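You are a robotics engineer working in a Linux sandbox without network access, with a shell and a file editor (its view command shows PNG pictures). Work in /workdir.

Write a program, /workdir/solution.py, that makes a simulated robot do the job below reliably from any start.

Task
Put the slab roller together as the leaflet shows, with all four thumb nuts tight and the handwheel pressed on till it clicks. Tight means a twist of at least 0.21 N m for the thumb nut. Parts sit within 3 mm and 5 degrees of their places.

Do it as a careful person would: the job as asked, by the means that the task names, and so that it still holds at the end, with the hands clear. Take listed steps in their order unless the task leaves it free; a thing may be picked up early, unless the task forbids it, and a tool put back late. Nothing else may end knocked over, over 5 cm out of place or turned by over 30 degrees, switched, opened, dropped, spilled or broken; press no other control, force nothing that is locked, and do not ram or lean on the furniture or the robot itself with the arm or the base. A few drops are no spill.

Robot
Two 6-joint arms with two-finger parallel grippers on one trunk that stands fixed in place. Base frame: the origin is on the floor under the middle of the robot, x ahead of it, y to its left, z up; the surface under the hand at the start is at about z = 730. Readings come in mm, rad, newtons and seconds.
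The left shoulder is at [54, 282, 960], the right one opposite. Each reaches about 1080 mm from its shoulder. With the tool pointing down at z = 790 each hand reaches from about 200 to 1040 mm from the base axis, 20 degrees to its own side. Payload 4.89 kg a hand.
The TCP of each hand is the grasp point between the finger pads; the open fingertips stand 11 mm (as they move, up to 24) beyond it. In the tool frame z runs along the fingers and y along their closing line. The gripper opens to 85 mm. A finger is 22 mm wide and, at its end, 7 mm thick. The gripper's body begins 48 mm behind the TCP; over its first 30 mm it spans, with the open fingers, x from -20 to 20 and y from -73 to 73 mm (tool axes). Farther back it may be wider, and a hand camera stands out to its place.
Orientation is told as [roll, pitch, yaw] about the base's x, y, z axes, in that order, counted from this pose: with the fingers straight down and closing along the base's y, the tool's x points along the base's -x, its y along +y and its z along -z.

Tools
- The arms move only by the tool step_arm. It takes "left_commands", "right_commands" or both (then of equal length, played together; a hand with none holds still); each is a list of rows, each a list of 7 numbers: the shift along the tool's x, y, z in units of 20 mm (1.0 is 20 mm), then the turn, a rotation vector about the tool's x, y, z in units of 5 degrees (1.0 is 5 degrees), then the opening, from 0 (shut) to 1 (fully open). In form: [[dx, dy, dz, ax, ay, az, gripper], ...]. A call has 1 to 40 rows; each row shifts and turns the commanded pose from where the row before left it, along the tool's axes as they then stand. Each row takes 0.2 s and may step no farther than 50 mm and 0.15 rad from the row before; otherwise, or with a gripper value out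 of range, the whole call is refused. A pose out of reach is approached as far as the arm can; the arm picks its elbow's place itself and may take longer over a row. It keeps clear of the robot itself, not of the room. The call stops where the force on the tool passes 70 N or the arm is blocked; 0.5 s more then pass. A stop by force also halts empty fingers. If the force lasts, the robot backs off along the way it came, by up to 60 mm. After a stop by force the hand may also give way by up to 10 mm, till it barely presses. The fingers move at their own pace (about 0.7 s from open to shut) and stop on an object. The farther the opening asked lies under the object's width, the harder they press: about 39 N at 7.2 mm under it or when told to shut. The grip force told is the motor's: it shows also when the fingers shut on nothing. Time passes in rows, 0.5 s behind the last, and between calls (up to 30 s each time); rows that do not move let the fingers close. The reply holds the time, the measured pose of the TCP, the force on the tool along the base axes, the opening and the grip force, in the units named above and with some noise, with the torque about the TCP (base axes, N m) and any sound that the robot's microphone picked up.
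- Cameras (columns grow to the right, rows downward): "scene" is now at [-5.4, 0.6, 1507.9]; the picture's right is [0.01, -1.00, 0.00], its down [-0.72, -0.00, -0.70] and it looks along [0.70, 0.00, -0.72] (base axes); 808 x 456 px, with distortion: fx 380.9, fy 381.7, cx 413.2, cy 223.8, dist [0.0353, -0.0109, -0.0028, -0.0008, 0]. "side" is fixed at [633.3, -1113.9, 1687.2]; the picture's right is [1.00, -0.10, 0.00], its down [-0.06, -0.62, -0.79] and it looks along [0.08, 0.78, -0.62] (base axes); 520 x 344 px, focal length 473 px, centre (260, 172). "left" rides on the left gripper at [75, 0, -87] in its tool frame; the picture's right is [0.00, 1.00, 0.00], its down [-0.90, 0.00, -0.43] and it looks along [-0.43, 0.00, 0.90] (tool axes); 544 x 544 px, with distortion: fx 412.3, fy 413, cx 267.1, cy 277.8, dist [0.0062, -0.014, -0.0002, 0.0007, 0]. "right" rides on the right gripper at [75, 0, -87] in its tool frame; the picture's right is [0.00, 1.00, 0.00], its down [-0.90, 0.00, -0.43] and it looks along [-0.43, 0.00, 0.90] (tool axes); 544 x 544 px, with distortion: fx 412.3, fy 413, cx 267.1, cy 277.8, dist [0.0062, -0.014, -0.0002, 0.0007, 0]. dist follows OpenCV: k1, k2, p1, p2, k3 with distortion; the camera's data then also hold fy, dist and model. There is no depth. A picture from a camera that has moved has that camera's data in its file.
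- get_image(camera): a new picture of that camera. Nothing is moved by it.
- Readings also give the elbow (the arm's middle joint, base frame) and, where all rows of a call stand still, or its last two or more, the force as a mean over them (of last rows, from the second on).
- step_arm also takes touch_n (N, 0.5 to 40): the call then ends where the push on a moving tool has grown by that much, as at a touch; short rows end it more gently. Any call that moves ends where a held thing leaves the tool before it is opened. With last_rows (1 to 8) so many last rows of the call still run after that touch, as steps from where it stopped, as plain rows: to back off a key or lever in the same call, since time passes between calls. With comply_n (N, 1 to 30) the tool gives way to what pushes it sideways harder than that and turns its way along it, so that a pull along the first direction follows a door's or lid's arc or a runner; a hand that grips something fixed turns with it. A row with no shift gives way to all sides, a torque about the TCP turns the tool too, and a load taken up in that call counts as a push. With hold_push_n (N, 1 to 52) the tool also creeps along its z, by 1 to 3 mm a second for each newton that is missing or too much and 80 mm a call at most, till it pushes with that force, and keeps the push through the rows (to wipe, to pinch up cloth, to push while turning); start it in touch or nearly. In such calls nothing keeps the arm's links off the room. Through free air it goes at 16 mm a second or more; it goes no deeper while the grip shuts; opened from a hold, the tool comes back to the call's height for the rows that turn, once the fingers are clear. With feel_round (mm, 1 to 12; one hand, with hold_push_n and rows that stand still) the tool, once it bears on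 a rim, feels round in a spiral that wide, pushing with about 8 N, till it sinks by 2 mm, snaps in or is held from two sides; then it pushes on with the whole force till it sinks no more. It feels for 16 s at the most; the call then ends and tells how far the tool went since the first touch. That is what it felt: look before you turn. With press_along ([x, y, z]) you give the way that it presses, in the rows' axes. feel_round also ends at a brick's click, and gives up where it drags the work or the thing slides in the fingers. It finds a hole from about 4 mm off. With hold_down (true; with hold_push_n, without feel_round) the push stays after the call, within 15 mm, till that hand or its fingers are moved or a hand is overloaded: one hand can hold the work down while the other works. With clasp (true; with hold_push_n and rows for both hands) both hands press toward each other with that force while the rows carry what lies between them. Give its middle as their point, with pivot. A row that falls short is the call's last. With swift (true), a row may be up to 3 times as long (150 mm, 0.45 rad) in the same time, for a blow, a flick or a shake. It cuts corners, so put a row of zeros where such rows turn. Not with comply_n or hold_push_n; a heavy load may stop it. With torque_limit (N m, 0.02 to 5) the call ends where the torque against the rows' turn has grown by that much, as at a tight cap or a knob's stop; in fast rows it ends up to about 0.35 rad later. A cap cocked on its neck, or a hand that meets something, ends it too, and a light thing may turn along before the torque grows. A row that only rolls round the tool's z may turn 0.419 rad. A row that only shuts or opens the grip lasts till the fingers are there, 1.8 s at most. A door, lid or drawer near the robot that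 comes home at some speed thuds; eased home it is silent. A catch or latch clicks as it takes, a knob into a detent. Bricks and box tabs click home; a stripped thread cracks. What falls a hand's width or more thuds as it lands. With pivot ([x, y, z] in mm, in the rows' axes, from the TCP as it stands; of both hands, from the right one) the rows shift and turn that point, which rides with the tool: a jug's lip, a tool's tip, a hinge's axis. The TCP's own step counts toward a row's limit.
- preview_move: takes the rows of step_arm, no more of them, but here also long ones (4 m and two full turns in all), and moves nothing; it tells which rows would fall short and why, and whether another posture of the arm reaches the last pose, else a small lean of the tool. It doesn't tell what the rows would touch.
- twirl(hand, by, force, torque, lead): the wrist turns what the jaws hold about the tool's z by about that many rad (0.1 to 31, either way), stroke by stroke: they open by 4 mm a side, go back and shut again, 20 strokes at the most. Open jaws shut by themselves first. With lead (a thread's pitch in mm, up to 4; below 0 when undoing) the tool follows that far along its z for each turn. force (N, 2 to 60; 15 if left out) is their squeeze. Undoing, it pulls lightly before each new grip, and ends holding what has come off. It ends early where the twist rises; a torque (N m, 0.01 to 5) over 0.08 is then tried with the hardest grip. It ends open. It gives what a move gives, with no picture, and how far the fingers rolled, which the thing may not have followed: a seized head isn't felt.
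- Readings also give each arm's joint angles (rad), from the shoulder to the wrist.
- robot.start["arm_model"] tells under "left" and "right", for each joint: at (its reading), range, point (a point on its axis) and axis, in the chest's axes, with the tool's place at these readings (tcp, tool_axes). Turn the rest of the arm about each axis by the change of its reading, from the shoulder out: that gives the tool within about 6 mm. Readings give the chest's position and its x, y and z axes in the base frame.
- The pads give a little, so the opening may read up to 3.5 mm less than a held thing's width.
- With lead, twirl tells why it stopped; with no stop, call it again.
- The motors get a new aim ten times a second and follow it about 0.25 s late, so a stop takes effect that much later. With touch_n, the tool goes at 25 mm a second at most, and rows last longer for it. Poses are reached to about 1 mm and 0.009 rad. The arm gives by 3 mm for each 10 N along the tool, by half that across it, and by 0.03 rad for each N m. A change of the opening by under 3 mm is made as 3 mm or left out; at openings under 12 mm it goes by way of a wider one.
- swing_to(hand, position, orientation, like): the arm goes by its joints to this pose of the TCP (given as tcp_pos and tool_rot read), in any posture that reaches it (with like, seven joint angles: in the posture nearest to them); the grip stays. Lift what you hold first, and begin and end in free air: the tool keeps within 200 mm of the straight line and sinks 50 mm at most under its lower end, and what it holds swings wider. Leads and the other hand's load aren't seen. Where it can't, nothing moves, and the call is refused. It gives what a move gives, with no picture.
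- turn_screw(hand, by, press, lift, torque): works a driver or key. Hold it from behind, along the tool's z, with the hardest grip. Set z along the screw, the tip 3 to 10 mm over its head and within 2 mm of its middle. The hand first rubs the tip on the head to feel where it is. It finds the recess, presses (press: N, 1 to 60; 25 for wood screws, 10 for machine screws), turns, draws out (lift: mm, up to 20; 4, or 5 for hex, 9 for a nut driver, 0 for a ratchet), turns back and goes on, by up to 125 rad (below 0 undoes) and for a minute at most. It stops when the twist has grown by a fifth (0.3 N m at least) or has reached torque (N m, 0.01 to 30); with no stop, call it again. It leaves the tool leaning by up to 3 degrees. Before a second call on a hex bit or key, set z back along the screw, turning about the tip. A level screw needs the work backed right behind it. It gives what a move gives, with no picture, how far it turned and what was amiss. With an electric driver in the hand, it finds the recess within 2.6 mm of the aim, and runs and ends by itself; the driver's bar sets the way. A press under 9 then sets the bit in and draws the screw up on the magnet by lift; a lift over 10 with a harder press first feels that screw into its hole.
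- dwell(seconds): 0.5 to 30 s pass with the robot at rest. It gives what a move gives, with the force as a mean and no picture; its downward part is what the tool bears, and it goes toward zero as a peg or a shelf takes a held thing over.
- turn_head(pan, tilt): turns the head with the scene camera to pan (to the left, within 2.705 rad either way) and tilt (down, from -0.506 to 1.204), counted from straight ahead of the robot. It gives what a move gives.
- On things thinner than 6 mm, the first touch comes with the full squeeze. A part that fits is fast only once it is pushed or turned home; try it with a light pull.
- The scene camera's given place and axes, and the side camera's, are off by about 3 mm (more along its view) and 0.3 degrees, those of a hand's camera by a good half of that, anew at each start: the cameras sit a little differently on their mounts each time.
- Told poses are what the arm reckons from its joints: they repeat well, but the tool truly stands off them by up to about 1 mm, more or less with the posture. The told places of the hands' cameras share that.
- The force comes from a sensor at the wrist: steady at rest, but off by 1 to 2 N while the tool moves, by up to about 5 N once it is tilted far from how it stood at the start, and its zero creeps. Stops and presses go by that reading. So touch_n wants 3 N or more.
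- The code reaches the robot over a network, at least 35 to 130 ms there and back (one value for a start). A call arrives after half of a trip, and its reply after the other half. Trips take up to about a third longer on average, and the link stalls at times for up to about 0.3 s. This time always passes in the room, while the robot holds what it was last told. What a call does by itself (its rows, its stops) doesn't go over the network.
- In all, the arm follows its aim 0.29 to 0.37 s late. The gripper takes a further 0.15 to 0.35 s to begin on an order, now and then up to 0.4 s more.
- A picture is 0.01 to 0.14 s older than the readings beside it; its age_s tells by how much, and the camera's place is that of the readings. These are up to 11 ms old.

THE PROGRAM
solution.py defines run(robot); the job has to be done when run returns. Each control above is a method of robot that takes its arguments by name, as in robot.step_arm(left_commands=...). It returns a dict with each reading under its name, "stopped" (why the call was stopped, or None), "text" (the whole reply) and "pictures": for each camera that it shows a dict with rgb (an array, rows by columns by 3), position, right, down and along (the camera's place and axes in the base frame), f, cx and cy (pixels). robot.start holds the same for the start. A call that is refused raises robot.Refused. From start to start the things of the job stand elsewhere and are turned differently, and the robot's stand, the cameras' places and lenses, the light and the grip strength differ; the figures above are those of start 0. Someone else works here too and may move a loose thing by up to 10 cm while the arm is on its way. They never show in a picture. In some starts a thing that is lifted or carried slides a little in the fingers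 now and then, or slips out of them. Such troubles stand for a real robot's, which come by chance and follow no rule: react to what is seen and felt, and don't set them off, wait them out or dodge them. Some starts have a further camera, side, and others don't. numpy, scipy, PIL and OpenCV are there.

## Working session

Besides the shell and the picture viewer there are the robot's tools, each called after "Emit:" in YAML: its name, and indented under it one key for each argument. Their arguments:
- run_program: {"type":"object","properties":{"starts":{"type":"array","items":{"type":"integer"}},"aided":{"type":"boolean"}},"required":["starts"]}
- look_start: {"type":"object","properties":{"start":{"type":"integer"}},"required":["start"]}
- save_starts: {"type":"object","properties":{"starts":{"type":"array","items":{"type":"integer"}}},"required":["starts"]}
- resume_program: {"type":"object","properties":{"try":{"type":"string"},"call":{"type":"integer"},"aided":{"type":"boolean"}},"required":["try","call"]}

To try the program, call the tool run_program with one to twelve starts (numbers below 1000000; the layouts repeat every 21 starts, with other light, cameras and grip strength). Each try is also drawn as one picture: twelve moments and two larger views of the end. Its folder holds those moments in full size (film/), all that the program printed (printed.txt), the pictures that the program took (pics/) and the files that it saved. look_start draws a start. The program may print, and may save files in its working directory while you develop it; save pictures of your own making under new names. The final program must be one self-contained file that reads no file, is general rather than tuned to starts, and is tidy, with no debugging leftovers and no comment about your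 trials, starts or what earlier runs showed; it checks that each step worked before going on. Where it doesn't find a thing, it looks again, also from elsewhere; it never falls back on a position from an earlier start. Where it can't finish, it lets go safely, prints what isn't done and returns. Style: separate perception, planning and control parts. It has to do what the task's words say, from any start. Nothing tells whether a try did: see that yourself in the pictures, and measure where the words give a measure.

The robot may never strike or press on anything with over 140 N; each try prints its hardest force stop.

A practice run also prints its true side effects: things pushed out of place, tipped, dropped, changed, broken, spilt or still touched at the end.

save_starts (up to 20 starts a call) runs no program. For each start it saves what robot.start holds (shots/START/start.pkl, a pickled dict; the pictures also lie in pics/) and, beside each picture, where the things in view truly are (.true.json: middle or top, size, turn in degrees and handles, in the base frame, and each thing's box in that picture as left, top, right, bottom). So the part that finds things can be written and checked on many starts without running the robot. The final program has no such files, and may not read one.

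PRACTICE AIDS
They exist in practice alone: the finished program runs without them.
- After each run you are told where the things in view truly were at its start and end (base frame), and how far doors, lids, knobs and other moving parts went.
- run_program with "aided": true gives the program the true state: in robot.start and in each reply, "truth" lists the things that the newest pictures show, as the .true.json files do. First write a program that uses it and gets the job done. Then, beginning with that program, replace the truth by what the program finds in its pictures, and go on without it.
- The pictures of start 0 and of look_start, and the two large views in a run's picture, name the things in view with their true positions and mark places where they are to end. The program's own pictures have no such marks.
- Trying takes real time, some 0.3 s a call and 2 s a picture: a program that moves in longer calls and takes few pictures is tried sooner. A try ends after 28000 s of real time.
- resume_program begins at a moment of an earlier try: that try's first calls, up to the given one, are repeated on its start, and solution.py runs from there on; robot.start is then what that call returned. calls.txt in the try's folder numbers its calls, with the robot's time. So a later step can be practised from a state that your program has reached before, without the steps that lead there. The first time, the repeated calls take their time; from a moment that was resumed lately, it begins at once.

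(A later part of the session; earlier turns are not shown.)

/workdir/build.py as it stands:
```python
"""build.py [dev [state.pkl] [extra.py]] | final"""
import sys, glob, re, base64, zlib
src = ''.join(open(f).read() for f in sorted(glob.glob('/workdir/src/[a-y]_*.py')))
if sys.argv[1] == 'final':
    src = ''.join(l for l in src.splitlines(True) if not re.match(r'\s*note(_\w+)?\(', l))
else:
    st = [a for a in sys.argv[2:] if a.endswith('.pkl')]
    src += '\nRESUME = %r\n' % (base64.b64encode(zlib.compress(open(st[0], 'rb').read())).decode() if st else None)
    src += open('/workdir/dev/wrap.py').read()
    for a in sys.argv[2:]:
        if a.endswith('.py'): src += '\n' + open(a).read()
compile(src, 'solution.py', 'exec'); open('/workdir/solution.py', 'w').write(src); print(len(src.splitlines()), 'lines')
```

```bash
cd /workdir; cat src/g_job.py; cat src/f_control.py
```

```text
SURVEY = (((-10, 290, -14), 0, 480), ((40, 0, 0), -90, 430), ((0, 300, -14), 50, 430))
LOOK_BACK = 68.0
NUT_TWIST = 0.4  # N m, well over what counts as tight
MOST_PRESS = 29.0  # N; more would shove the whole machine
PATIENCE = 20


class Job:
    """The steps of the leaflet, each with its checks."""

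    def __init__(self, robot):
        self.robot, self.world, self.scene_lens = robot, None, Lens()
        self.arms = [Arm(robot, side) for side in ("left", "right")]
        self.doubts, self.searches = [], 0

    # ---- Getting about ----------------------------------------------------------------

    def travel(self, arm, goal):
        """Move through free air; the other arm first gets out of the way."""
        for other in self.arms:
            if other is not arm:
                self.park(other)
        arm.parked = False
        self.follow_route(arm, goal)

    def follow_route(self, arm, goal):
        """Go slowly and feel for a touch where the way is narrow, and where a part is brought down."""
        load = None if arm.part is None else (arm.part.kind.shape, arm.held)
        up, across, down = plan_route(Room(self.world, arm.part), arm, arm.aim, goal, arm.opening, load)
        legs = [leg for leg in (up, across, down._replace(narrow=down.narrow or load is not None)) if leg.poses]
        for narrow, group in itertools.groupby(legs, key=lambda leg: leg.narrow):
            if not arm.play([T for leg in group for T in leg.poses], **({"touch_n": 9} if narrow else {})):
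                raise Trouble(f"a move was stopped ({arm.stopped})", arm.tcp[:3, 3])

    def park(self, arm):
        if not arm.parked:
            self.follow_route(arm, tool_pose(PARK * (1, arm.sign, 1)))
            arm.parked = True

    def back_off(self, arm, distance):
        arm.push(plan_retreat(Room(self.world), arm, distance), GENTLE)

    def reach_in(self, arm, tool):
        """Bring the open fingers to a part along their own line, feeling for anything in the way."""
        self.travel(arm, tool @ pose(-Z * 35))
        arm.settle(tool @ pose(-Z * 35), 1.0)
        if not arm.push(tool[:3, 3] - arm.tcp[:3, 3], touch_n=6):
            self.back_off(arm, 40)
            raise Trouble("the fingers met something", tool[:3, 3])

    # ---- Looking ----------------------------------------------------------------------

    def look_at(self, arm, points, wanted, opening=FULL_OPENING, part=None, unlike=()):
        """A view of the points in a list, which is empty if the hand cannot get to see them."""
        T = plan_look(Room(self.world, part), arm, points, wanted, max(opening, arm.opening), unlike)
        if T is None:
            return []
        self.travel(arm, T)
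        arm.jaws(opening)
        return [arm.look()]

    def look_around(self, arm, sights):
        views = []
        for target, yaw, distance in sights:
            target = apply(self.world.site, vec(*target) * (1, arm.sign, 1))
            views += self.look_at(arm, target[None], look_pose(target, arm.sign * yaw * DEGREE, distance))
        return views

    def overview(self):
        """The head's view and the base's pose in it; the head turns if the base does not show."""
        for head in (None, (0.0, 0.8), (0.35, 0.65), (-0.35, 0.65), (0.0, 0.5)):
            if head is not None:
                self.robot.turn_head(pan=head[0], tilt=head[1])
            view = View(self.robot.get_image(camera="scene")["pictures"]["scene"], self.scene_lens)
            view.learn_cast()
            base = find_base([view])
            if base is not None:
                return view, base
        raise Trouble("the base is not to be seen")

    def survey(self):
        """Find the base, learn how the cameras sit, and find the parts."""
        for arm in self.arms:
            above = shifted(arm.aim, Z * max(0, PARK[2] - arm.aim[2, 3]))
            arm.grip, arm.parked = FULL_OPENING, True
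            arm.play(between(arm.aim, above, FAST) + between(above, tool_pose(PARK * (1, arm.sign, 1)), FAST))
        scene, rough = self.overview()
        self.world = World(rough, find_board(scene, [scene], rough, []), None)
        views, bases = [], []
        for arm in self.arms:
            own = self.look_around(arm, SURVEY)
            if not own:
                raise Trouble(f"the {arm.side} hand cannot get to see the board")
            own[0].learn_cast()
            bases.append(calibrate(own, bases[0] if bases else rough))
            views += own
        base = levelled(np.mean(bases, 0))
        for lens, seen in zip([arm.lens for arm in self.arms] + [self.scene_lens], bases + [rough]):
            lens.offset = (base - seen)[:3, 3]
        board = find_board(scene, views, base, [(BASE_SHAPE, base)])
        self.world = World(base, board, find_leaflet(scene, views, base, board))
        self.world.find_all(views)
        for _ in range(2):
            if self.world.missing():
                self.search_everywhere()
            for part in self.world.parts:
                if part.doubtful:
                    self.search_near(part.T[:3, 3])
        self.world.add_stands()
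        note("survey", base[:3, 3], [part.kind.name for part in self.world.missing()])

    def search_near(self, place):
        """Look again around a place where things are not as they were thought to be."""
        arm = min(self.arms, key=lambda arm: np.linalg.norm(arm.kinematics.shoulder - place) + 150 * arm.parked)
        target, views = vec(*place[:2], self.world.ground(place) + 20), []
        for yaw in (0, -70 * arm.sign):
            views += self.look_at(arm, target[None], look_pose(target, yaw * DEGREE, 360),
                                  unlike=[view.tool for view in views])
        self.world.update(views, place)

    def search_everywhere(self):
        """Look over the whole table again, each time from other sides."""
        self.searches += 1
        sights = [((x + 110 * (self.searches % 2), y, z), wrap(yaw + 40 * self.searches, 180), distance)
                  for (x, y, z), yaw, distance in SURVEY]
        self.world.update([view for arm in self.arms for view in self.look_around(arm, sights)])

    def inspect(self, plan):
        """Look at a part from close by, and from a second side where it lies oddly or shows poorly."""
        part, kind, expected, world = plan.part, plan.part.kind, plan.part.T, self.world
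        points, others, views = apply(part.T, probes(kind)[0]), world.things(part), []
        for _ in range(2):
            views += self.look_at(plan.arm, points, plan.take.tool @ pose(-Z * LOOK_BACK), plan.take.opening, part,
                                  [view.tool for view in views])
            if not views:
                raise Trouble(f"the hand cannot get to see the {kind.name}")
            score, T = world.examine(world.stencil(views, kind, others), kind, part.T, others)
            note("close look", kind.name, round(score, 2), offset_from(kind.nearest(T, part.T), part.T) * (1, 1, 1, 57, 57, 57))
            if score < HOPELESS or (score > SURE and kind.rest_of(T) == 0):
                break
        part.seen(T, score)
        if part.doubtful:
            world.rummage(views, part, T[:3, 3], 45.0)
        if part.T is None or gap(part.T, expected)[0] > 15:
            raise Trouble(f"the {kind.name} is not where it was", expected[:3, 3])
        part.T = kind.nearest(part.T, expected)

    def confirm(self, arm, part, seat, proud):
        """See that a part is in its seat, or stands out of it by proud; where in doubt, from a second side too."""
        kind, world, views = part.kind, self.world, [arm.look()]
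        place = part.T = shifted(world.base @ seat, -world.way_in(kind) * proud)
        world.track_base(views)
        T = world.sight_at_seat(views, part, seat, [proud])
        if T is None or not world.sits(kind, T, seat, proud):
            for _ in range(2):
                views += self.look_at(arm, apply(place, probes(kind)[0]), look_pose(place[:3, 3], 0, 220), part=part,
                                      unlike=[view.tool for view in views])
            world.track_base(views)
            T = world.sight_at_seat(views, part, seat, np.arange(0, kind.entry + 4, 7))
        world.place(part, T, seat)
        if T is None or not world.sits(kind, T, seat, proud):
            raise Trouble(f"the {kind.name} is not in its seat", place[:3, 3] if T is None else None)

    # ---- Taking and laying down -------------------------------------------------------

    def take(self, plan):
        arm, part, grip, kind = plan.arm, plan.part, plan.grip, plan.part.kind
        try:
            self.inspect(plan)
            stance = plan_take(Room(self.world, part), arm, grip, take_options(arm, part, grip), np.inf)
            if stance is None:
                raise Trouble(f"the {kind.name} cannot be taken that way")
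            arm.jaws(stance.opening)
            self.reach_in(arm, stance.tool)
            held = inverse(arm.tcp) @ kind.nearest(part.T, arm.tcp @ inverse(grip.G))
            arm.jaws(0)
            if not -4 < arm.opening - grip.width < 5:
                arm.jaws(stance.opening)
                self.back_off(arm, 40)
                raise Trouble(f"the fingers missed the {kind.name}", part.T[:3, 3])
        except Trouble:
            part.failures.append(plan.take.tool)
            raise
        arm.plan, arm.held = plan._replace(take=stance), inverse(grip.G)
        arm.held[[0, 2], 3] = held[[0, 2], 3]
        arm.push(Z * 25, 8.0)

    def let_go(self, arm, opening):
        arm.part.T, arm.plan = arm.tcp @ arm.held, None
        arm.jaws(opening)
        self.back_off(arm, LOOK_BACK)

    def lay_down(self, arm, stance):
        self.travel(arm, shifted(stance.tool, Z * 20))
        arm.settle(shifted(stance.tool, Z * 20), 2.0)
        arm.push(-Z * 21, touch_n=4)
        part = arm.part
        self.let_go(arm, stance.opening)
        part.T = self.world.settled(part.kind, part.T)

    # ---- Fitting ----------------------------------------------------------------------

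    def line_up(self, plan):
        """Bring the held part before its seat; gives the tool's pose that has it in the seat."""
        arm, kind, world = plan.arm, plan.part.kind, self.world
        way = world.way_in(kind)
        goal = kind.nearest(world.base @ plan.seat, plan.put.tool @ arm.held) @ inverse(arm.held)
        self.travel(arm, shifted(goal, -way * (kind.entry + 12)))
        view = arm.look()
        arm.held = sight_held(view, kind, arm.held, world.things(arm.part))
        if not world.track_base([view], arm.part, [(kind.shape, view.tool @ arm.held)]):
            raise Trouble("the base is not where it was", world.base[:3, 3])
        goal = kind.nearest(world.base @ plan.seat, arm.tcp @ arm.held) @ inverse(arm.held)
        end = shifted(goal, Z * plan.put.short)
        if (not -4 < arm.opening - plan.grip.width < 2 or arm.kinematics.stretch(end) > 0.996
                or Room(world, arm.part).arm_clearance(arm, end, arm.opening, ROOMY) < -0.5):
            raise Trouble(f"the {kind.name} has shifted too far in the fingers")
        arm.settle(shifted(goal, -way * (kind.entry + 3)))
        return goal

    def slide_in(self, plan, goal, feel):
        """Push the held part gently to its seat and tell how far it is left short.

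        Where the part butts, the hand feels round; without feel, only once the part has entered.
        """
        arm, kind, short = plan.arm, plan.part.kind, plan.put.short
        way = self.world.way_in(kind)

        def left():
            return (goal - arm.tcp)[:3, 3] @ way

        for touch in (6, 9, 9, 9, 9):
            before = left()
            arm.push(way * (before - short - kind.proud + (0 if short else 1.5)), touch_n=touch, comply_n=3)
            note("left", round(left(), 1), "aside", (arm.tcp - goal)[:3, 3])
            stuck = left() > before - 3
            if left() < short + kind.proud + 2 or (stuck and not feel and left() > kind.entry - 5):
                break
            if stuck:
                arm.play([arm.aim] * 2, hold_push_n=8, feel_round=4, press_along=(way @ arm.tcp[:3, :3]).tolist())
        return left()

    def mount(self, plan):
        arm, kind = plan.arm, plan.part.kind
        for attempt in range(3):
            left = self.slide_in(plan, self.line_up(plan), feel=attempt > 0)
            if left < plan.put.short + kind.proud + 4:
                self.let_go(arm, plan.put.opening)
                return self.confirm(arm, plan.part, plan.seat, kind.proud)
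            arm.push(-self.world.way_in(kind) * (kind.entry + 12 - left), GENTLE)
        raise Trouble(f"the {kind.name} does not go in", arm.tcp[:3, 3])

    def get_ready(self, part, tools, opening):
        """Choose an arm and one of the tool poses for work on a part, and set the jaws for it."""
        chosen = plan_fastening(self.world, self.arms, part, tools, opening)
        if chosen is None:
            raise Trouble(f"no hand gets at the {part.kind.name}", part.T[:3, 3])
        arm, tool = chosen
        self.travel(arm, tool @ pose(-Z * LOOK_BACK))
        arm.jaws(opening)
        return arm, tool

    def tighten(self, nut):
        """Run a nut down its stud till the twist has risen."""
        grip, floor = upright_grip(NUT), (self.world.base @ nut.seat)[2, 3]
        arm, tool = self.get_ready(nut, np.array(NUT.alike(nut.T)) @ grip.G, grip.width + 13)
        self.reach_in(arm, tool)
        high = nut.T[2, 3] - floor
        for _ in range(5):
            high -= arm.twirl(31.0, NUT_TWIST, THREAD_PITCH) * THREAD_PITCH / (2 * math.pi)
            tight = "torque asked" in arm.stopped
            arm.jaws(grip.width + 13)
            if tight:
                break
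            upright = turned(arm.aim, swing(arm.aim[:3, 2], -Z))[:3, :3]
            arm.settle(pose(tool[:3, 3] + Z * (floor + max(high, 1.0) - nut.T[2, 3]), upright), 0.8)
        self.back_off(arm, LOOK_BACK)
        self.confirm(arm, nut, nut.seat, 0.0)
        if not tight:
            raise Trouble("a thumb nut does not get tight")
        nut.fast = True

    def press_on(self, wheel):
        """Press on the wheel's hub with the shut fingertips till it clicks."""
        way = self.world.way_in(WHEEL)
        arm, tool = self.get_ready(wheel, [pressing_pose(wheel.T, way)], 0.0)
        self.travel(arm, shifted(tool, -way * 14))
        arm.push(way * 20, touch_n=5)
        for _ in range(16):
            if arm.heard("snap", "click") or -arm.force @ way > MOST_PRESS:
                break
            arm.push(way * (1.5 if -arm.force @ way < MOST_PRESS - 8 else 0.8))
        clicked = arm.heard("snap", "click")
        arm.move(shifted(tool, -way * 20), GENTLE)
        if not clicked:
            raise Trouble("the handwheel does not click", wheel.T[:3, 3])
        wheel.fast = True
        self.centre(wheel)

    def centre(self, wheel):
        """The press has shifted the roller within its play: draw it back by the wheel's rim."""
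        grip, place = upright_grip(WHEEL), self.world.base @ wheel.seat
        arm, tool = self.get_ready(wheel, np.array(WHEEL.alike(place)) @ grip.G, grip.width + 14)
        self.world.track_base([arm.look()])
        self.reach_in(arm, self.world.base @ wheel.seat @ inverse(place) @ tool)
        arm.jaws(0)
        arm.jaws(grip.width + 14)
        self.back_off(arm, LOOK_BACK)
        self.confirm(arm, wheel, wheel.seat, 0.0)

    # ---- The whole job ----------------------------------------------------------------

    def advance(self, kind, seat):
        """Do the next thing that a seat needs."""
        world = self.world
        if world.occupant(seat) is not None:
            return (self.tighten if kind is NUT else self.press_on)(world.occupant(seat))
        if not world.loose(kind):
            return self.search_everywhere()
        plan = plan_next(world, self.arms, kind, seat)
        if plan is None:
            for part in world.loose(kind):
                self.doubts.append(part.T[:3, 3])
                part.T = None
            raise Trouble(f"no hand can take the {kind.name}")
        note_plan(plan)
        self.take(plan)
        if plan.seat is not None:
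            return self.mount(plan)
        self.lay_down(plan.arm, plan.put)
        plan.part.regrips += 1

    def recover(self):
        """Put back what a hand still holds, and look again wherever things went otherwise than planned."""
        for arm in self.arms:
            if arm.plan is not None:
                self.lay_down(arm, arm.plan.take)
        while self.doubts:
            self.search_near(self.doubts.pop())
            if self.world.missing():
                self.search_everywhere()

    def assemble(self):
        attempts = collections.Counter()
        while self.world.open_steps():
            kind, seat = self.world.open_steps()[0]
            attempts[id(seat)] += 1
            if attempts[id(seat)] > PATIENCE:
                raise Trouble(f"the {kind.name} could not be fitted")
            try:
                self.recover()
                self.advance(*self.world.open_steps()[0])
                note_state(self)
            except Trouble as trouble:
                print("Trying again:", trouble)
                note("TROUBLE", trouble)
                self.doubts += [] if trouble.place is None else [trouble.place]

    def withdraw(self):
        """Empty the hands and take them clear of the work."""
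        for arm in self.arms:
            try:
                if arm.plan is not None:
                    self.lay_down(arm, arm.plan.take)
                self.park(arm)
            except Trouble as trouble:
                print(f"The {arm.side} hand is not clear:", trouble)


def run(robot):
    job = Job(robot)
    try:
        job.survey()
        note_state(job)
        job.assemble()
        print("Done: the slab roller is together.")
    except Exception as trouble:  # whatever went wrong, the hands are to let go safely
        note("STOPPED", __import__("traceback").format_exc())
        steps = STEPS if job.world is None else [kind for kind, _ in job.world.open_steps()]
        print(f"Stopped: {trouble}. Not done:", ", ".join(kind.name for kind in steps))
    job.withdraw()
# =====================================================================================
# Control: the arms, and the job's steps with their checks.
# =====================================================================================

MOST_ROWS = 40


class Trouble(Exception):
    """A step did not work out.  Near place, if one is given, things may not be as they were thought to be."""

    def __init__(self, what, place=None):
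        super().__init__(what)
        self.place = place


class Arm:
    """One arm.  It keeps track of the commanded pose, since the rows count from there."""

    def __init__(self, robot, side):
        self.robot, self.side, self.sign = robot, side, 1 if side == "left" else -1
        self.kinematics = Kinematics(robot.start, side)
        self.lens, self.bias = Lens(), np.zeros(3)
        self.read(robot.start)
        self.aim, self.grip, self.parked = self.tcp, min(self.opening, FULL_OPENING), False
        self.plan, self.held = None, None  # while it holds a part: the plan for it, and its pose in the tool's frame

    @property
    def tcp(self):
        return shifted(self.told, self.bias)

    @property
    def part(self):
        return None if self.plan is None else self.plan.part

    def read(self, reply):
        self.reply, self.stopped = reply, reply["stopped"] or ""
        self.told = pose(reply[f"{self.side}_tcp_pos"],
                         Rotation.from_euler("xyz", reply[f"{self.side}_tool_rot"]).as_matrix() @ TOOL_DOWN)
        self.force, self.opening = vec(*reply[f"{self.side}_wrist_force"]), reply[f"{self.side}_opening"]

    def call(self, name, **arguments):
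        try:
            self.read(getattr(self.robot, name)(**arguments))
        except self.robot.Refused as refusal:
            raise Trouble(f"a move was refused: {refusal}") from refusal

    def heard(self, *sounds):
        return any(sound in str(self.reply.get("heard")) for sound in sounds)

    def look(self):
        view = View(self.robot.get_image(camera=self.side)["pictures"][self.side], self.lens, self.opening)
        change = view.tool[:3, 3] - self.tcp[:3, 3]
        self.bias, self.aim = self.bias + change, shifted(self.aim, change)
        return view

    def play(self, poses, **options):
        """Step through the poses, one row each; tells whether all rows ran."""
        for done in range(0, len(poses), MOST_ROWS):
            ahead = poses[done:done + MOST_ROWS]
            steps = [inverse(A) @ B for A, B in zip([self.aim] + ahead, ahead)]
            rows = [[*(step[:3, 3] / 20).tolist(), *(turn_of(step[:3, :3]) / (5 * DEGREE)).tolist(),
                     float(self.grip / FULL_OPENING)] for step in steps]
            self.call("step_arm", **{f"{self.side}_commands": rows}, **options)
            self.aim = self.aim_after(ahead, options)
            note_call(self, ahead[-1], options)
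            if self.plan is not None and self.opening < 4:
                part, self.part.T, self.plan = self.part, None, None
                raise Trouble(f"the {part.kind.name} has left the fingers", self.tcp[:3, 3])
            if self.stopped:
                return False
        return True

    def aim_after(self, poses, options):
        """The commanded pose after a call that was to run through the poses."""
        if "comply_n" in options or (self.stopped and "row's line" not in self.stopped):
            return self.tcp
        if "hold_push_n" in options:
            return pose(self.tcp[:3, 3], poses[-1][:3, :3])
        if self.stopped:
            return nearest_on([self.aim] + poses, self.tcp[:3, 3])
        if np.linalg.norm(self.force) > 9:
            return poses[-1]
        distance, angle = gap(self.tcp, poses[-1])
        return nudged(poses[-1], offset_from(self.tcp, poses[-1]) * (1 if distance > 4 or angle > 0.03 else 0.3))

    def move(self, goal, speed=FAST, **options):
        return self.play(between(self.aim, goal, speed), **options)

    def push(self, by, speed=SLOW, **options):
        return self.move(shifted(self.aim, by), speed, **options)

    def settle(self, goal, within=0.5):
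        """Go to a pose nearby, and make up for what the joints leave over."""
        self.move(goal, GENTLE)
        for _ in range(4):
            error = offset_from(goal, self.tcp)
            distance = np.linalg.norm(error[:3] * (1, 1, 0.4))
            if self.stopped or distance > 12 or (distance < within and np.linalg.norm(error[3:]) < 0.008):
                break
            self.move(nudged(self.aim, 0.75 * error), GENTLE)
        if gap(self.tcp, goal)[0] > 6:
            self.aim = self.tcp
            raise Trouble(f"the {self.side} hand does not get to its place")

    def jaws(self, opening):
        if abs(opening - self.grip) > 1:
            self.grip = float(min(opening, FULL_OPENING))
            self.play([self.aim])

    def twirl(self, by, torque, lead):
        """Turn what is between the jaws; tells how far the fingers rolled."""
        self.call("twirl", hand=self.side, by=by, force=20.0, torque=torque, lead=lead)
        self.aim, self.grip = self.tcp, self.opening
        note_call(self, self.aim, {"twirl": self.reply.get("fingers rolled")})
        return float(self.reply.get("fingers rolled", 0.0))
```

```bash
cd /workdir; cat runs/023_start73/printed.txt; echo ------; cat runs/023_start63/printed.txt; grep -n -i "not where\|cannot be taken" -B8 -A6 runs/023_start73/log.txt runs/023_start63/log.txt | cut -c1-220 | head -120
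```

```text
Trying again: the bearing cap has left the fingers
Trying again: the thumb nut is not where it was
Done: the slab roller is together.
------
Trying again: the thumb nut cannot be taken that way
Done: the slab roller is together.
runs/023_start73/log.txt-370-#247 look right bias [ 0.67 -0.15  0.53]
runs/023_start73/log.txt-371-    base 0.88 [ 0.22 -0.15  0.45 -0.   -0.   -0.1 ]
runs/023_start73/log.txt-372-    at seat thumb nut 0.0 0.97 0.9 [-0.14  0.36  0.35  0.63  0.2   0.01]
runs/023_start73/log.txt-373-STATE 247
runs/023_start73/log.txt-374-PLAN thumb nut REST right c4.7 g0.5 w27.5 take 1.7 l20 o14 put 1.6 l30 s2.5 from [818.   7. 741.] real 1192 cpu 71
runs/023_start73/log.txt-375-#248 788.2 r [838.9 -16.4 828.3] e[-0.5  0.5 -0.1] r[0.1 0.2 0.4] F[ 1.1  1.  -1.4] o39.2/40  
runs/023_start73/log.txt-376-#249 look right bias [ 0.75 -0.56 -0.05]
runs/023_start73/log.txt-377-    close look thumb nut 0.59 [ 0.24  0.75 -0.06  0.36 -0.08 -0.29]
runs/023_start73/log.txt:378:    TROUBLE the thumb nut is not where it was
runs/023_start73/log.txt-379-#250 790.2 r [738.3   7.4 987.7] e[-0.   0.2  0. ] r[ 0.2 -0.1  0. ] F[ 0.5  0.2 -0.8] o39.2/40  
runs/023_start73/log.txt-380-#251 792.0 r [738.4   7.6 987.6] e[ 0.1  0.4 -0.1] r[ 0.2 -0.   0. ] F[ 1.   0.5 -0.1] o85.3/85  
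runs/023_start73/log.txt-381-#252 look right bias [ 0.71 -0.33  0.48]
runs/023_start73/log.txt-382-#253 794.7 r [791.  -67.9 987.5] e[ 0.1  0.  -0.1] r[-0.4  0.1  0.1] F[ 0.7  0.4 -0.4] o85.3/85  
runs/023_start73/log.txt-383-#254 look right bias [ 0.48 -0.12  0.47]
runs/023_start73/log.txt-384-    base 0.81 [ 0.04 -0.05  0.78 -0.   -0.    0.1 ]
--
runs/023_start63/log.txt-447-#291 1053.8 r [ 380.3 -540.9 1079.5] e[ 0.3 -0.9 -0.5] r[-0.  -0.2  0. ] F[ 0.7 -0.5  0.4] o39.2/40  
runs/023_start63/log.txt-448-#292 1058.4 l [901.    8.8 828.8] e[-1.4 -1.3 -0.3] r[-0.1 -0.1 -0.2] F[ 0.9 -0.5  0.2] o29.6/30  
runs/023_start63/log.txt-449-#293 1059.7 l [901.    8.9 828.3] e[-1.  -0.8 -0.7] r[ 0.  -0.1 -0.1] F[ 1.  -1.   0.6] o41.6/42  
runs/023_start63/log.txt-450-#294 look left bias [-0.5   0.17  0.33]
runs/023_start63/log.txt-451-    close look thumb nut 1.23 [  2.22   3.27   0.01   7.68  -4.3  -10.21]
runs/023_start63/log.txt-452-#295 1063.8 l [891.8  71.2 856.8] e[ 0.2 -0.2  0.4] r[-0.2  0.1  0.1] F[ 0.2 -0.5 -0.8] o41.6/42  
runs/023_start63/log.txt-453-#296 look left bias [-0.32 -0.18  0.19]
runs/023_start63/log.txt-454-    close look thumb nut 1.34 [ -3.01   3.88  -3.22 -91.9  -24.67 136.26]
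runs/023_start63/log.txt:455:    TROUBLE the thumb nut cannot be taken that way
runs/023_start63/log.txt-456-PLAN thumb nut REST right c9.0 g0.9 w27.5 take 1.3 l18 o14 put 5.5 l55 s0 from [923.  19. 742.] real 1801 cpu 104
runs/023_start63/log.txt-457-#297 1072.2 l [ 380.4  538.9 1080.6] e[ 0.4 -1.1  0.6] r[-0.  -0.2 -0.1] F[ 0.1 -0.4 -0.1] o41.6/42  
runs/023_start63/log.txt-458-#298 1077.6 r [906.5  20.8 830.2] e[0.5 0.3 0.8] r[-0.1 -0.1  0.1] F[ 0.7 -0.7  0.9] o39.2/40  
runs/023_start63/log.txt-459-#299 look right bias [ 0.4   0.07 -0.8 ]
runs/023_start63/log.txt-460-    close look thumb nut 1.45 [ 0.25 -0.04 -0.23 -0.3  -0.69  0.31]
runs/023_start63/log.txt-461-#300 1082.5 r [908.2 -11.6 824.6] e[ 0.8 -0.5  0.5] r[-0.1  0.  -0.2] F[-0.1 -0.9  0.5] o39.2/40  
```

```bash
cd /workdir; python build.py final; awk 'length>120' solution.py | wc -l; python -m pyflakes solution.py 2>&1 | head; grep -n "note\b\|note_\|open(\|pickle\|truth" solution.py | head; wc solution.py; sed -n 1,560p solution.py
```

```text
2288 lines
0
python3.13: No module named pyflakes
1122:        """Take note of the chocks and the holder in which the round parts lie at first."""
  2288  14351 113937 solution.py
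"""Puts the slab roller together as its leaflet shows.

The parts of this file, each of which builds on those before it:
  geometry    poses, and shapes made of boxes and rods
  the kit     measures, colours, seats and grips of the parts, and the shape of the hand
  perception  finds things in pictures and keeps a model of the world
  planning    chooses the hand, the grip and the way; it moves nothing
  control     drives the arms through the steps, checks each, and looks again after trouble
"""

import collections
import functools
import itertools
import math

import cv2
import numpy as np
from scipy.spatial import cKDTree
from scipy.spatial.transform import Rotation

# =====================================================================================
# Geometry.  Lengths are in mm, angles in rad; a pose is a 4 x 4 matrix.
# =====================================================================================

X, Y, Z = np.eye(3)
TOOL_DOWN = np.diag([-1.0, 1.0, -1.0])


def first(option):
    """The key by which options are ranked: their score or cost."""
    return option[0]


def vec(*values):
    return np.array(values, float)


def unit(v):
    return v / max(np.linalg.norm(v), 1e-9)


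def turn(rotvec):
    return cv2.Rodrigues(np.array(rotvec, float))[0]


def turn_of(R):
    return Rotation.from_matrix(R).as_rotvec()


def pose(p=(0, 0, 0), R=None):
    T = np.eye(4)
    T[:3, 3] = p
    if R is not None:
        T[:3, :3] = R
    return T


def inverse(T):
    return pose(-T[:3, :3].T @ T[:3, 3], T[:3, :3].T)


def apply(T, points):
    return np.asarray(points, float) @ T[:3, :3].T + T[:3, 3]


def shifted(T, by):
    return pose(T[:3, 3] + by, T[:3, :3])


def turned(T, rotvec, about=None):
    """T turned about a point (its own origin if none is given), by a vector in the outer frame."""
    about = T[:3, 3] if about is None else about
    R = turn(rotvec)
    return pose(about + R @ (T[:3, 3] - about), R @ T[:3, :3])


def swing(a, b):
    """The least rotation vector that takes direction a to direction b."""
    axis = np.cross(unit(a), unit(b))
    angle = math.atan2(np.linalg.norm(axis), unit(a) @ unit(b))
    if np.linalg.norm(axis) < 1e-9:
        axis = np.cross(a, X if abs(unit(a)[0]) < 0.9 else Y)
    return unit(axis) * angle


def gap(A, B):
    """Distance and angle between two poses."""
    return np.linalg.norm(A[:3, 3] - B[:3, 3]), np.linalg.norm(turn_of(A[:3, :3].T @ B[:3, :3]))


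def wrap(angle, period=2 * math.pi):
    return (angle + period / 2) % period - period / 2


def heading(v):
    return math.atan2(v[1], v[0])


def levelled(T):
    return pose(T[:3, 3], turn(Z * heading(T[:3, 0])))


def tool_pose(p, yaw=0.0, lean=0.0):
    """The tool pointing down; a positive lean swings the fingers away from the camera's side."""
    return pose(p, turn(Z * yaw) @ turn(-Y * lean) @ TOOL_DOWN)


class Shape:
    """A thing as boxes and rods (which hide and block) and as edges (which show in pictures)."""

    SPACING = 3.0

    def __init__(self):
        self.boxes, self.rods, self.outlined = [], [], []
        self.points, self.tangents = np.zeros((0, 3)), np.zeros((0, 3))

    def _add(self, points, tangents):
        self.points = np.vstack([self.points, points])
        self.tangents = np.vstack([self.tangents, np.broadcast_to(tangents, points.shape)])

    def line(self, a, b):
        a, b = vec(*a), vec(*b)
        length = np.linalg.norm(b - a)
        n = max(1, int(length / self.SPACING - 0.6))
        self._add(a + np.outer(np.arange(1, n + 1) / (n + 1), b - a), (b - a) / length)

    def ring(self, centre, axis, radius, start=0.0, end=2 * math.pi):
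        n = max(4, int((end - start) * max(3.3, radius / self.SPACING) + 0.3))
        a = start + (end - start) * (np.arange(n) + 0.5) / n
        u, v = np.eye(3)[(axis + 1) % 3], np.eye(3)[(axis + 2) % 3]
        self._add(vec(*centre) + radius * (np.outer(np.cos(a), u) + np.outer(np.sin(a), v)),
                  np.outer(-np.sin(a), u) + np.outer(np.cos(a), v))

    def box(self, lo, hi, edges=True):
        lo, hi = np.minimum(vec(*lo), vec(*hi)), np.maximum(vec(*lo), vec(*hi))
        self.boxes.append((lo, hi))
        if edges:
            for axis, ends in itertools.product(range(3), itertools.product((lo, hi), repeat=2)):
                a = lo.copy()
                for other, end in zip(((axis + 1) % 3, (axis + 2) % 3), ends):
                    a[other] = end[other]
                b = a.copy()
                b[axis] = hi[axis]
                self.line(a, b)

    def rod(self, start, axis, length, radius, sides=True, ends=(0, 1)):
        rod = (vec(*start), axis, length, radius)
        self.rods.append(rod)
        if sides:
            self.outlined.append(rod)
        for end in ends:
            self.ring(rod[0] + np.eye(3)[axis] * length * end, axis, radius)

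    def edges(self, eye):
        """Points on the edges and their directions, with the rods' outlines as seen from eye."""
        points, tangents = [self.points], [self.tangents]
        for start, axis, length, radius in self.outlined:
            along = np.eye(3)[axis]
            out = eye - start - along * (eye - start)[axis]
            distance = np.linalg.norm(out)
            if distance > radius * 1.05:
                n = max(1, int(length / self.SPACING - 0.6))
                line = start + np.outer(np.arange(1, n + 1) / (n + 1) * length, along)
                c = radius / distance
                for side in (-1, 1):
                    points.append(line + c * (c * out + side * math.sqrt(1 - c * c) * np.cross(along, out)))
                    tangents.append(np.tile(along, (n, 1)))
        return np.vstack(points), np.vstack(tangents)

    def spans(self):
        """The middles and the half sizes of the boxes, by axis."""
        lo, hi = np.array(self.boxes, np.float32).reshape(-1, 2, 3).transpose(1, 2, 0)[..., None]
        return (lo + hi) / 2, (hi - lo) / 2

    def bundles(self):
        """The rods along each axis: the axes (their own last), their middles, half lengths and radii."""
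        bundles = []
        for axis in {rod[1] for rod in self.rods}:
            order = [axis - 2, axis - 1, axis]
            rows = np.array([[*(start + np.eye(3)[axis] * length / 2)[order], length / 2, radius]
                             for start, along, length, radius in self.rods if along == axis], np.float32).T[..., None]
            bundles.append((order, rows[:3], rows[3], rows[4]))
        return bundles

    def corners(self):
        return np.vstack(self.hulls() or [self.points])

    def bounds(self):
        return self.corners.min(0), self.corners.max(0)

    def hides(self, eye, points, grow=-0.3):
        """Which points lie behind or within the shape, seen from eye (all in the shape's frame)."""
        ray, q = (eye - points).T.astype(np.float32)[:, None], points.T.astype(np.float32)[:, None]
        ray = np.where(np.abs(ray) < 1e-6, np.float32(1e-6), ray)
        middles, halves = self.spans
        passing, within = (middles - q) / ray, (halves + grow) / np.abs(ray)
        crossings = [((passing - within).max(0), (passing + within).min(0))]
        for order, middles, halves, radii in self.bundles:
            p, d = q[order] - middles, ray[order]
            passing, within = -p[2] / d[2], (halves + grow) / np.abs(d[2])
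            dd = d[0] ** 2 + d[1] ** 2
            nearest = -(p[0] * d[0] + p[1] * d[1]) / dd
            root = ((radii + grow) ** 2 - (p[0] * d[1] - p[1] * d[0]) ** 2 / dd) / dd
            half = np.sqrt(np.maximum(root, 0))
            crossings.append((np.maximum(passing - within, nearest - half),
                              np.minimum(passing + within, nearest + half)))
        return np.vstack([np.maximum(enter, 0) < np.minimum(leave, 1) for enter, leave in crossings]).any(0)

    def distance(self, points):
        """Distance of points from the shape, below zero within it."""
        q = points.T.astype(np.float32)[:, None]
        outside = [np.abs(q - self.spans[0]) - self.spans[1]]
        for order, middles, halves, radii in self.bundles:
            p = q[order] - middles
            outside.append(np.array([np.hypot(p[0], p[1]) - radii, np.abs(p[2]) - halves]))
        return np.vstack([np.sqrt((np.maximum(d, 0) ** 2).sum(0)) + np.minimum(d.max(0), 0) for d in outside]).min(0)

    def hulls(self):
        """For each box and rod, points whose convex hull it is."""
        hulls = [np.array(list(itertools.product(*zip(lo, hi)))) for lo, hi in self.boxes]
        a = np.linspace(0, 2 * math.pi, 12, endpoint=False)
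        for start, axis, length, radius in self.rods:
            u, v = np.eye(3)[(axis + 1) % 3], np.eye(3)[(axis + 2) % 3]
            circle = start + 1.03 * radius * (np.outer(np.cos(a), u) + np.outer(np.sin(a), v))
            hulls.append(np.vstack([circle, circle + np.eye(3)[axis] * length]))
        return hulls

    @functools.lru_cache(None)
    def skin(self, spacing):
        """Points spread over the surfaces of the boxes and rods."""
        points = []
        for lo, hi in self.boxes:
            axes = [np.linspace(a, b, max(2, math.ceil((b - a) / spacing) + 1)) for a, b in zip(lo, hi)]
            grid = np.stack(np.meshgrid(*axes), -1).reshape(-1, 3)
            points.append(grid[(np.isclose(grid, lo) | np.isclose(grid, hi)).any(1)])
        for start, axis, length, radius in self.rods:
            a = np.linspace(0, 2 * math.pi, max(6, math.ceil(2 * math.pi * radius / spacing)), endpoint=False)
            u, v = np.eye(3)[(axis + 1) % 3], np.eye(3)[(axis + 2) % 3]
            circle = start + radius * (np.outer(np.cos(a), u) + np.outer(np.sin(a), v))
            for s in np.linspace(0, length, max(2, math.ceil(length / spacing) + 1)):
                points.append(circle + np.eye(3)[axis] * s)
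        return np.vstack(points)


# =====================================================================================
# The kit.  The base's frame has its origin in the middle of the plate's top, x away from
# the orange strip and y to the left.  In its seat each part's axes lie along the base's.
# =====================================================================================

PLATE_X, PLATE_Y, PLATE_THICK = 128.7, 114.7, 14.0
STUD_X, STUD_Y, STUD_TOP, STUD_RADIUS = 36.0, 92.0, 139.0, 4.0
HOLE_RADIUS, GROOVE, PIN = 4.7, 6.5, 11.0
LOWER_HIGH, GAP_HIGH, CAP_HIGH = 32.0, 51.0, 39.7
TOWER_TOP = LOWER_HIGH + GAP_HIGH + CAP_HIGH
NOTCH_X, NOTCH_FLOOR = (56.0, 100.0), 36.0
SHAFT_END, THREAD_PITCH, KNURL_MIDDLE = 144.0, 1.25, 2.5
WHEEL_RADIUS, HUB_RADIUS, HUB_FACE = 54.6, 12.8, 18.1
BOARD_THICK = 12.0
LEAFLET_WIDE, LEAFLET_HIGH, LEAFLET_LEAN = 420.0, 305.0, math.radians(31)
NOMINAL_TABLE = 730.0
SIGNS = (-1, 1)


def base_shape():
    s = Shape()
    s.box((-PLATE_X, -PLATE_Y, -PLATE_THICK), (PLATE_X, PLATE_Y, 0), edges=False)
    s.line((9 - PLATE_X, -110, 0), (9 - PLATE_X, 110, 0))
    steps = [42.0] + [x + side * 4.7 for x in NOTCH_X for side in SIGNS] + [114.0]
    heights = [46.0, NOTCH_FLOOR, 46.0, NOTCH_FLOOR, 46.0]
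    for a in SIGNS:
        s.line((a * PLATE_X, -PLATE_Y, 0), (a * PLATE_X, PLATE_Y, 0))
        s.line((-PLATE_X, a * PLATE_Y, 0), (PLATE_X, a * PLATE_Y, 0))
        for b in SIGNS:
            s.rod((a * STUD_X, b * STUD_Y, 0), 2, STUD_TOP - 1, STUD_RADIUS, ends=())
            s.ring((a * STUD_X, b * STUD_Y, STUD_TOP), 2, STUD_RADIUS - 1)
            inner, outer = b * 63.1, b * 72.9
            for x0, x1, z in zip(steps, steps[1:], heights):
                s.box((a * x0, inner, 0), (a * x1, outer, z), edges=False)
                for y in (inner, outer):
                    s.line((a * x0, y, z), (a * x1, y, z))
            for x in steps:
                s.line((a * x, inner, heights[0]), (a * x, outer, heights[0]))
                for y in (inner, outer):
                    s.line((a * x, y, 0 if x in (steps[0], steps[-1]) else NOTCH_FLOOR), (a * x, y, heights[0]))
    return s


def block_shape(high, grooved, pin=False):
    """A bearing block; grooved tells the faces with a groove (1 the top, -1 the underside)."""
    s, h = Shape(), high / 2
    s.box((-50, -11, -h), (50, 11, h), edges=False)
    for a, face in itertools.product(SIGNS, SIGNS):
        stop = GROOVE if face in grooved else 0.0
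        s.ring((a * STUD_X, 0, face * h), 2, HOLE_RADIUS)
        s.line((a * 50, -11, face * h), (a * 50, 11, face * h))
        s.line((a * 50, face * 11, -h), (a * 50, face * 11, h))
        for b in SIGNS:
            s.line((a * 50, b * 11, face * h), (a * stop, b * 11, face * h))
        if face in grooved:
            s.line((a * stop, -11, face * h), (a * stop, 11, face * h))
            s.ring((0, a * 11, face * h), 1, GROOVE - 0.1, face * math.pi / 2, (face + 2) * math.pi / 2)
    if pin:
        s.rod((0, 0, h), 2, PIN - 1, 4.0, ends=())
    return s


def roller_shape(radius, half, shaft, left, right):
    s = Shape()
    s.rod((0, -half, 0), 1, 2 * half, radius)
    s.rod((0, half, 0), 1, left - half, shaft, ends=(1,))
    s.rod((0, -right, 0), 1, right - half, shaft, ends=(0,))
    return s


def guard_shape():
    s = Shape()
    s.box((-12, -103, -6), (12, 103, 6))
    for a, face in itertools.product(SIGNS, SIGNS):
        s.ring((0, a * STUD_Y, face * 6), 2, HOLE_RADIUS)
    return s


def nut_shape():
    s = Shape()
    s.rod((0, 0, -3), 2, 11, 13.7)
    s.rod((0, 0, -8), 2, 5, 7.8, ends=(0,))
    for face in SIGNS:
        s.ring((0, 0, face * 8), 2, 4.2)
    return s


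def wheel_shape():
    s = Shape()
    for a in np.linspace(0, 2 * math.pi, 40, endpoint=False):
        s.rod((49.7 * math.cos(a), -5.5, 49.7 * math.sin(a)), 1, 11, 4.6, sides=False, ends=())
    for side in SIGNS:
        s.ring((0, side * 5.8, 0), 1, WHEEL_RADIUS - 1)
        s.ring((0, side * 5.5, 0), 1, 44.8)
    s.outlined += [(vec(0, y, 0), 1, 2.0, WHEEL_RADIUS) for y in np.linspace(-4, 2, 9)]
    s.outlined += [(vec(0, y, 0), 1, 2.0, HUB_RADIUS) for y in np.linspace(7, 14, 6)]
    s.rod((0, -6, 0), 1, HUB_FACE + 6, HUB_RADIUS, sides=False, ends=(1,))
    s.ring((0, HUB_FACE, 0), 1, 6.3)
    return s


def slab(lo, hi):
    s = Shape()
    s.box(lo, hi)
    return s


def leaflet_shape():
    """A tent of card: its face, and the space under it."""
    s = slab((0, -LEAFLET_WIDE / 2, 0), (4, LEAFLET_WIDE / 2, LEAFLET_HIGH))
    s.box((8, 6 - LEAFLET_WIDE / 2, 0), (140, LEAFLET_WIDE / 2 - 6, LEAFLET_HIGH - 80), edges=False)
    return s


def half_turns(*axes):
    return [np.eye(3)] + [turn(axis * math.pi) for axis in axes]


def chocks(x, y):
    s = Shape()
    for a, b in itertools.product(SIGNS, SIGNS):
        s.box((a * (x - 7), b * y - 5, 0), (a * x, b * y + 5, 5))
    return s


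class Kind:
    """A kind of part.

    flips are the turns that leave it as it was, and spin is the axis it is round about, if any.
    rests are the ways it can lie on a flat top: the usual one, then those ever farther from it.
    A pinch is a point between two faces, the direction across them, their distance and a cost;
    bites tell how far the fingertips may reach past that point.  From entry mm before its seat
    on, the part may touch the machine, and it slides on freely until proud mm are left.  drops are
    the heights from which it finds its seat by itself.  stand is what holds it on the board at first.
    """

    def __init__(self, name, shape, colour, seats, flips, rests, pinches, bites, entry, proud=0.0, drops=(0,),
                 spin=None, stand=None):
        self.name, self.shape, self.colour, self.spin, self.stand = name, shape, colour, spin, stand
        self.seats, self.entry, self.proud, self.drops = [pose(seat) for seat in seats], entry, proud, drops
        self.flips, self.pinches, self.bites = flips, pinches, bites
        self.rests = [turn(rest) for rest in rests]
        self.skin = shape.skin(4.0)
        self.reach, self.lengthwise = np.linalg.norm(self.skin, axis=1).max(), np.ptp(self.skin, axis=0).argmax()

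    def alike(self, T):
        """The poses that look the same as T."""
        spins = [np.eye(3)] if self.spin is None else [turn(np.eye(3)[self.spin] * a * math.pi / 12) for a in range(24)]
        return [T @ pose(R=flip @ spin) for flip in self.flips for spin in spins]

    def turns(self):
        """All ways in which the part may be turned when it has come to rest, a few mm apart."""
        axis = np.eye(3)[self.lengthwise if self.spin is None else self.spin]
        count = int(2 * math.pi / min(12 / self.reach, 0.22) ** 2)
        ways = [turn(Z * i * 2.39996) @ turn(Y * math.acos(1 - (i + 0.5) / count)) @ Z
                for i in range(count * (2 if len(self.flips) == 1 else 1))]
        turns = [turn(swing(axis, way)) @ turn(axis * roll * math.pi / 9)
                 for way in ways for roll in range(9 if self.spin is None else 1)]
        return [R for R in turns if self.height(R) < 68]

    def height(self, R):
        """How far the middle stands over the lowest point."""
        return -(self.skin @ R[2]).min()

    def rest_of(self, T):
        """Which of the rests a pose is, or None if it leans."""
        for index, rest in enumerate(self.rests):
            for flip in self.flips:
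                up, wanted = (T[:3, :3] @ flip)[2], rest[2]
                if (up @ wanted > 0.985 if self.spin is None else abs(math.asin(np.clip(up[self.spin], -1, 1))
                                                                      - math.asin(wanted[self.spin])) < 0.17):
                    return index
        return None

    def nearest(self, T, like):
        """Of the poses that look the same as T, the one that is turned least from like."""
        options = [T[:3, :3] @ flip for flip in self.flips]
        if self.spin is not None:
            options = [turn(swing(like[:3, self.spin], R[:, self.spin])) @ like[:3, :3] for R in options]
        return pose(T[:3, 3], max(options, key=lambda R: np.trace(like[:3, :3].T @ R)))


def block_kind(name, colour, high, below, grooved, drops, pin=False):
    flips = half_turns(X, Y, Z) if len(grooved) == 2 else half_turns(Z)
    rests = [0 * X, Y * math.pi / 2, X * math.pi / 2] + ([] if pin or len(grooved) == 2 else [X * math.pi])
    pinches = [(vec(x, 0, z), Y, 22.0, abs(x) / 20) for x in (0, -5, 5, -10, 10, -22, 22, -38, 38)
               for z in (high / 2 - 10, 10 - high / 2)]
    pinches += [(vec(x, y, 0), Z, high, 0.4 + abs(x) / 25) for x in (-22, 22, -38, 38) for y in (-2, 2)]
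    return Kind(name, block_shape(high, grooved, pin), colour, [(0, b * STUD_Y, below + high / 2) for b in SIGNS],
                flips, rests, pinches, (10, 4), STUD_TOP - below, drops=drops)


def roller_kind(name, colour, radius, half, shaft, ends, seats, bites, stand, drops=(0,)):
    return Kind(name, roller_shape(radius, half, shaft, *ends), colour, seats,
                half_turns(Z) if ends[0] == ends[1] else half_turns(), [0 * X],
                [(vec(0, y, 0), X, 2 * radius, abs(y) / 15) for y in (0, -15, 15, -32, 32)], bites, radius + 6,
                drops=drops, spin=1, stand=stand)


BASE_SHAPE = base_shape()
STRIP_SHAPE = slab((-PLATE_X - 2, -PLATE_Y, -PLATE_THICK), (11 - PLATE_X, PLATE_Y, 1))
LEAFLET_SHAPE = leaflet_shape()
LOWER = block_kind("lower bearing block", "dark", LOWER_HIGH, 0.0, (1,), (12, 17, 22, 27, 32))
GAP = block_kind("gap block", "orange", GAP_HIGH, LOWER_HIGH, (1, -1), (0, 6, 12))
CAP = block_kind("bearing cap", "blue", CAP_HIGH, LOWER_HIGH + GAP_HIGH, (-1,), (0,), pin=True)
PLAIN = roller_kind("plain roller", "pale", 22.5, 79.1, 6.0, (103.2, 103.2), [(0, 0, LOWER_HIGH)], (14, 8),
                    chocks(22, 55))
DRIVEN = roller_kind("driven roller", "yellow", 22.5, 79.1, 6.0, (103.2, SHAFT_END), [(0, 0, LOWER_HIGH + GAP_HIGH)],
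                     (14, 8), chocks(22, 55))
FEED = roller_kind("feed roller", "pale", 12.9, 60.0, 4.0, (73.8, 73.8),
                   [(a * x, 0, NOTCH_FLOOR + 4) for x in NOTCH_X for a in SIGNS], (7, 4.5), chocks(16, 40),
                   drops=(0, 7, 14, 20, 30))
GUARD = Kind("guard bar", guard_shape(), "yellow", [(0, 0, TOWER_TOP + 6)], half_turns(X, Y, Z),
             [0 * X, Y * math.pi / 2],
             [(vec(0, y, 0), axis, wide, abs(y) / 20) for y in (0, -20, 20, -45, 45)
              for axis, wide in ((X, 24.0), (Z, 12.0))], (3, 0), PIN)
NUT = Kind("thumb nut", nut_shape(), "dark", [(a * STUD_X, b * STUD_Y, TOWER_TOP + 8) for b in SIGNS for a in SIGNS],
           half_turns(), [0 * X, X * math.pi / 2, X * math.pi], [(Z * KNURL_MIDDLE, Y, 27.5, 0.0)], (4.5, 1.5, -1.5),
           STUD_TOP - TOWER_TOP, proud=8.0, spin=2)
WHEEL = Kind("handwheel", wheel_shape(), "red", [(0, -SHAFT_END - 1, LOWER_HIGH + GAP_HIGH)], half_turns(),
             [0 * X, X * math.pi / 2, -X * math.pi / 2], [(vec(0, 0, 49), Y, 12.0, 0.0)], (30, 18), 17.0,
             proud=0.5, spin=1, stand=slab((-43, -14, 0), (43, 14, 20)))
STEPS = [LOWER, PLAIN, GAP, DRIVEN, CAP, NUT, FEED, GUARD, WHEEL]


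# ---- The hand, in the tool's frame ---------------------------------------------------

FULL_OPENING = 85.0
CAMERA_SLANT = math.radians(25.5)
HAND_CAMERA = pose((75, 0, -87.2), turn(-Y * CAMERA_SLANT) @ turn(Z * math.pi / 2))


def fingertip(opening):
    """How far the fingertips stand beyond the TCP."""
    return math.sqrt(57.0 ** 2 - (opening / 2 - 5.5) ** 2) - 32.3


@functools.lru_cache(None)
def hand_shape(opening, whole=True):
    """The gripper at an opening; without whole, only what its own camera can see of it."""
    s, h, t = Shape(), opening / 2, fingertip(opening)
    knuckle = -66 - 26 * (opening / FULL_OPENING) ** 1.3
    for b in SIGNS:
        s.box((-11, b * h, t - 38), (11, b * (h + 7.5), t), edges=False)
        s.box((-9, b * (h + 7), t - 40), (9, b * (h + 14), t - 5), edges=False)
        s.box((-14, b * h, t - 54), (14, b * (h + 19), t - 37), edges=False)
        s.box((-14, b * h, t - 55), (14, b * (h + 34), t - 42), edges=False)
        for start, end, wide in (((h + 10, t - 50), (13, -80), 18.5), ((h + 27, t - 51), (62, knuckle + 4), 14.0)):
            for y, z in np.linspace(start, end, 5)[1:]:
                s.box((-wide, b * (y - 7), z - 6), (wide, b * (y + 7), z + 6), edges=False)
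    s.box((-20, -26, -62), (20, 26, -47), edges=False)
    s.box((-20, -45, -101), (20, 45, -60), edges=False)
    if whole:
        s.box((-57, -18, -122), (-30, 18, -82), edges=False)
        s.box((64, -14, -116), (100, 14, -81), edges=False)
        s.box((37, -6, -128), (70, 6, -102), edges=False)
        s.rod((0, 0, -290), 2, 190, 39.0, sides=False, ends=())
    return s


def pad_edges():
    """The edges of the wide open finger pads that the hand's own camera sees."""
    s = Shape()
    s.SPACING = 1.0
    for b in SIGNS:
        inner, outer = b * 42.55, b * 49.15
        s.line((11, outer, -25), (11, outer, 8))
        s.line((-11, inner, -25), (-11, inner, 8))
        s.line((8, inner, 11.15), (-8, inner, 11.15))
        s.line((8.7, inner + b, 11.15), (8.7, outer, 11.15))
    return s


# =====================================================================================
# Perception.  Colours tell roughly where a thing is; its edges then tell exactly.
# =====================================================================================

DEGREE = math.pi / 180
RESTING = vec(6, 6, 1.0, 0.4 * DEGREE, 0.4 * DEGREE, 6 * DEGREE)
ANYHOW = vec(6, 6, 6, 12 * DEGREE, 12 * DEGREE, 12 * DEGREE)
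IN_HAND = vec(3, 0.4, 2, 0.6 * DEGREE, 3 * DEGREE, 0.6 * DEGREE)
SLIDING = vec(1, 1, 0.4, 1e-4, 1e-4, 0.2 * DEGREE)
STEADY = vec(0.4, 0.4, 0.3, 0.04 * DEGREE, 0.04 * DEGREE, 0.08 * DEGREE)
WOOD_TINT = vec(0.115, 0.235)


def ramp(values, low, high):
    return np.clip((values - low) / (high - low), 0, 1)


class Lens:
    """What has been learnt about one camera: how it sits on its mount, its arm's error, its colour cast."""

    def __init__(self):
        self.mount = np.eye(4)
        self.offset = np.zeros(3)
        self.cast = vec(0.05, 0.045)


class View:
    """One picture, freed of distortion, with its camera.  opening is given for a hand's camera."""

    def __init__(self, picture, lens, opening=None):
        self.lens, self.opening = lens, opening
        self.focal, self.centre = vec(picture["f"], picture.get("fy", picture["f"])), vec(picture["cx"], picture["cy"])
        K = np.array([[self.focal[0], 0, self.centre[0]], [0, self.focal[1], self.centre[1]], [0, 0, 1]])
        rgb = np.ascontiguousarray(picture["rgb"], np.uint8)
        self.size = np.array(rgb.shape[1::-1])
        maps = cv2.initUndistortRectifyMap(K, vec(*picture.get("dist", np.zeros(5))), None, K, rgb.shape[1::-1],
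                                           cv2.CV_32FC1)
        self.rgb = cv2.remap(rgb, *maps, cv2.INTER_CUBIC, borderMode=cv2.BORDER_REPLICATE)
```

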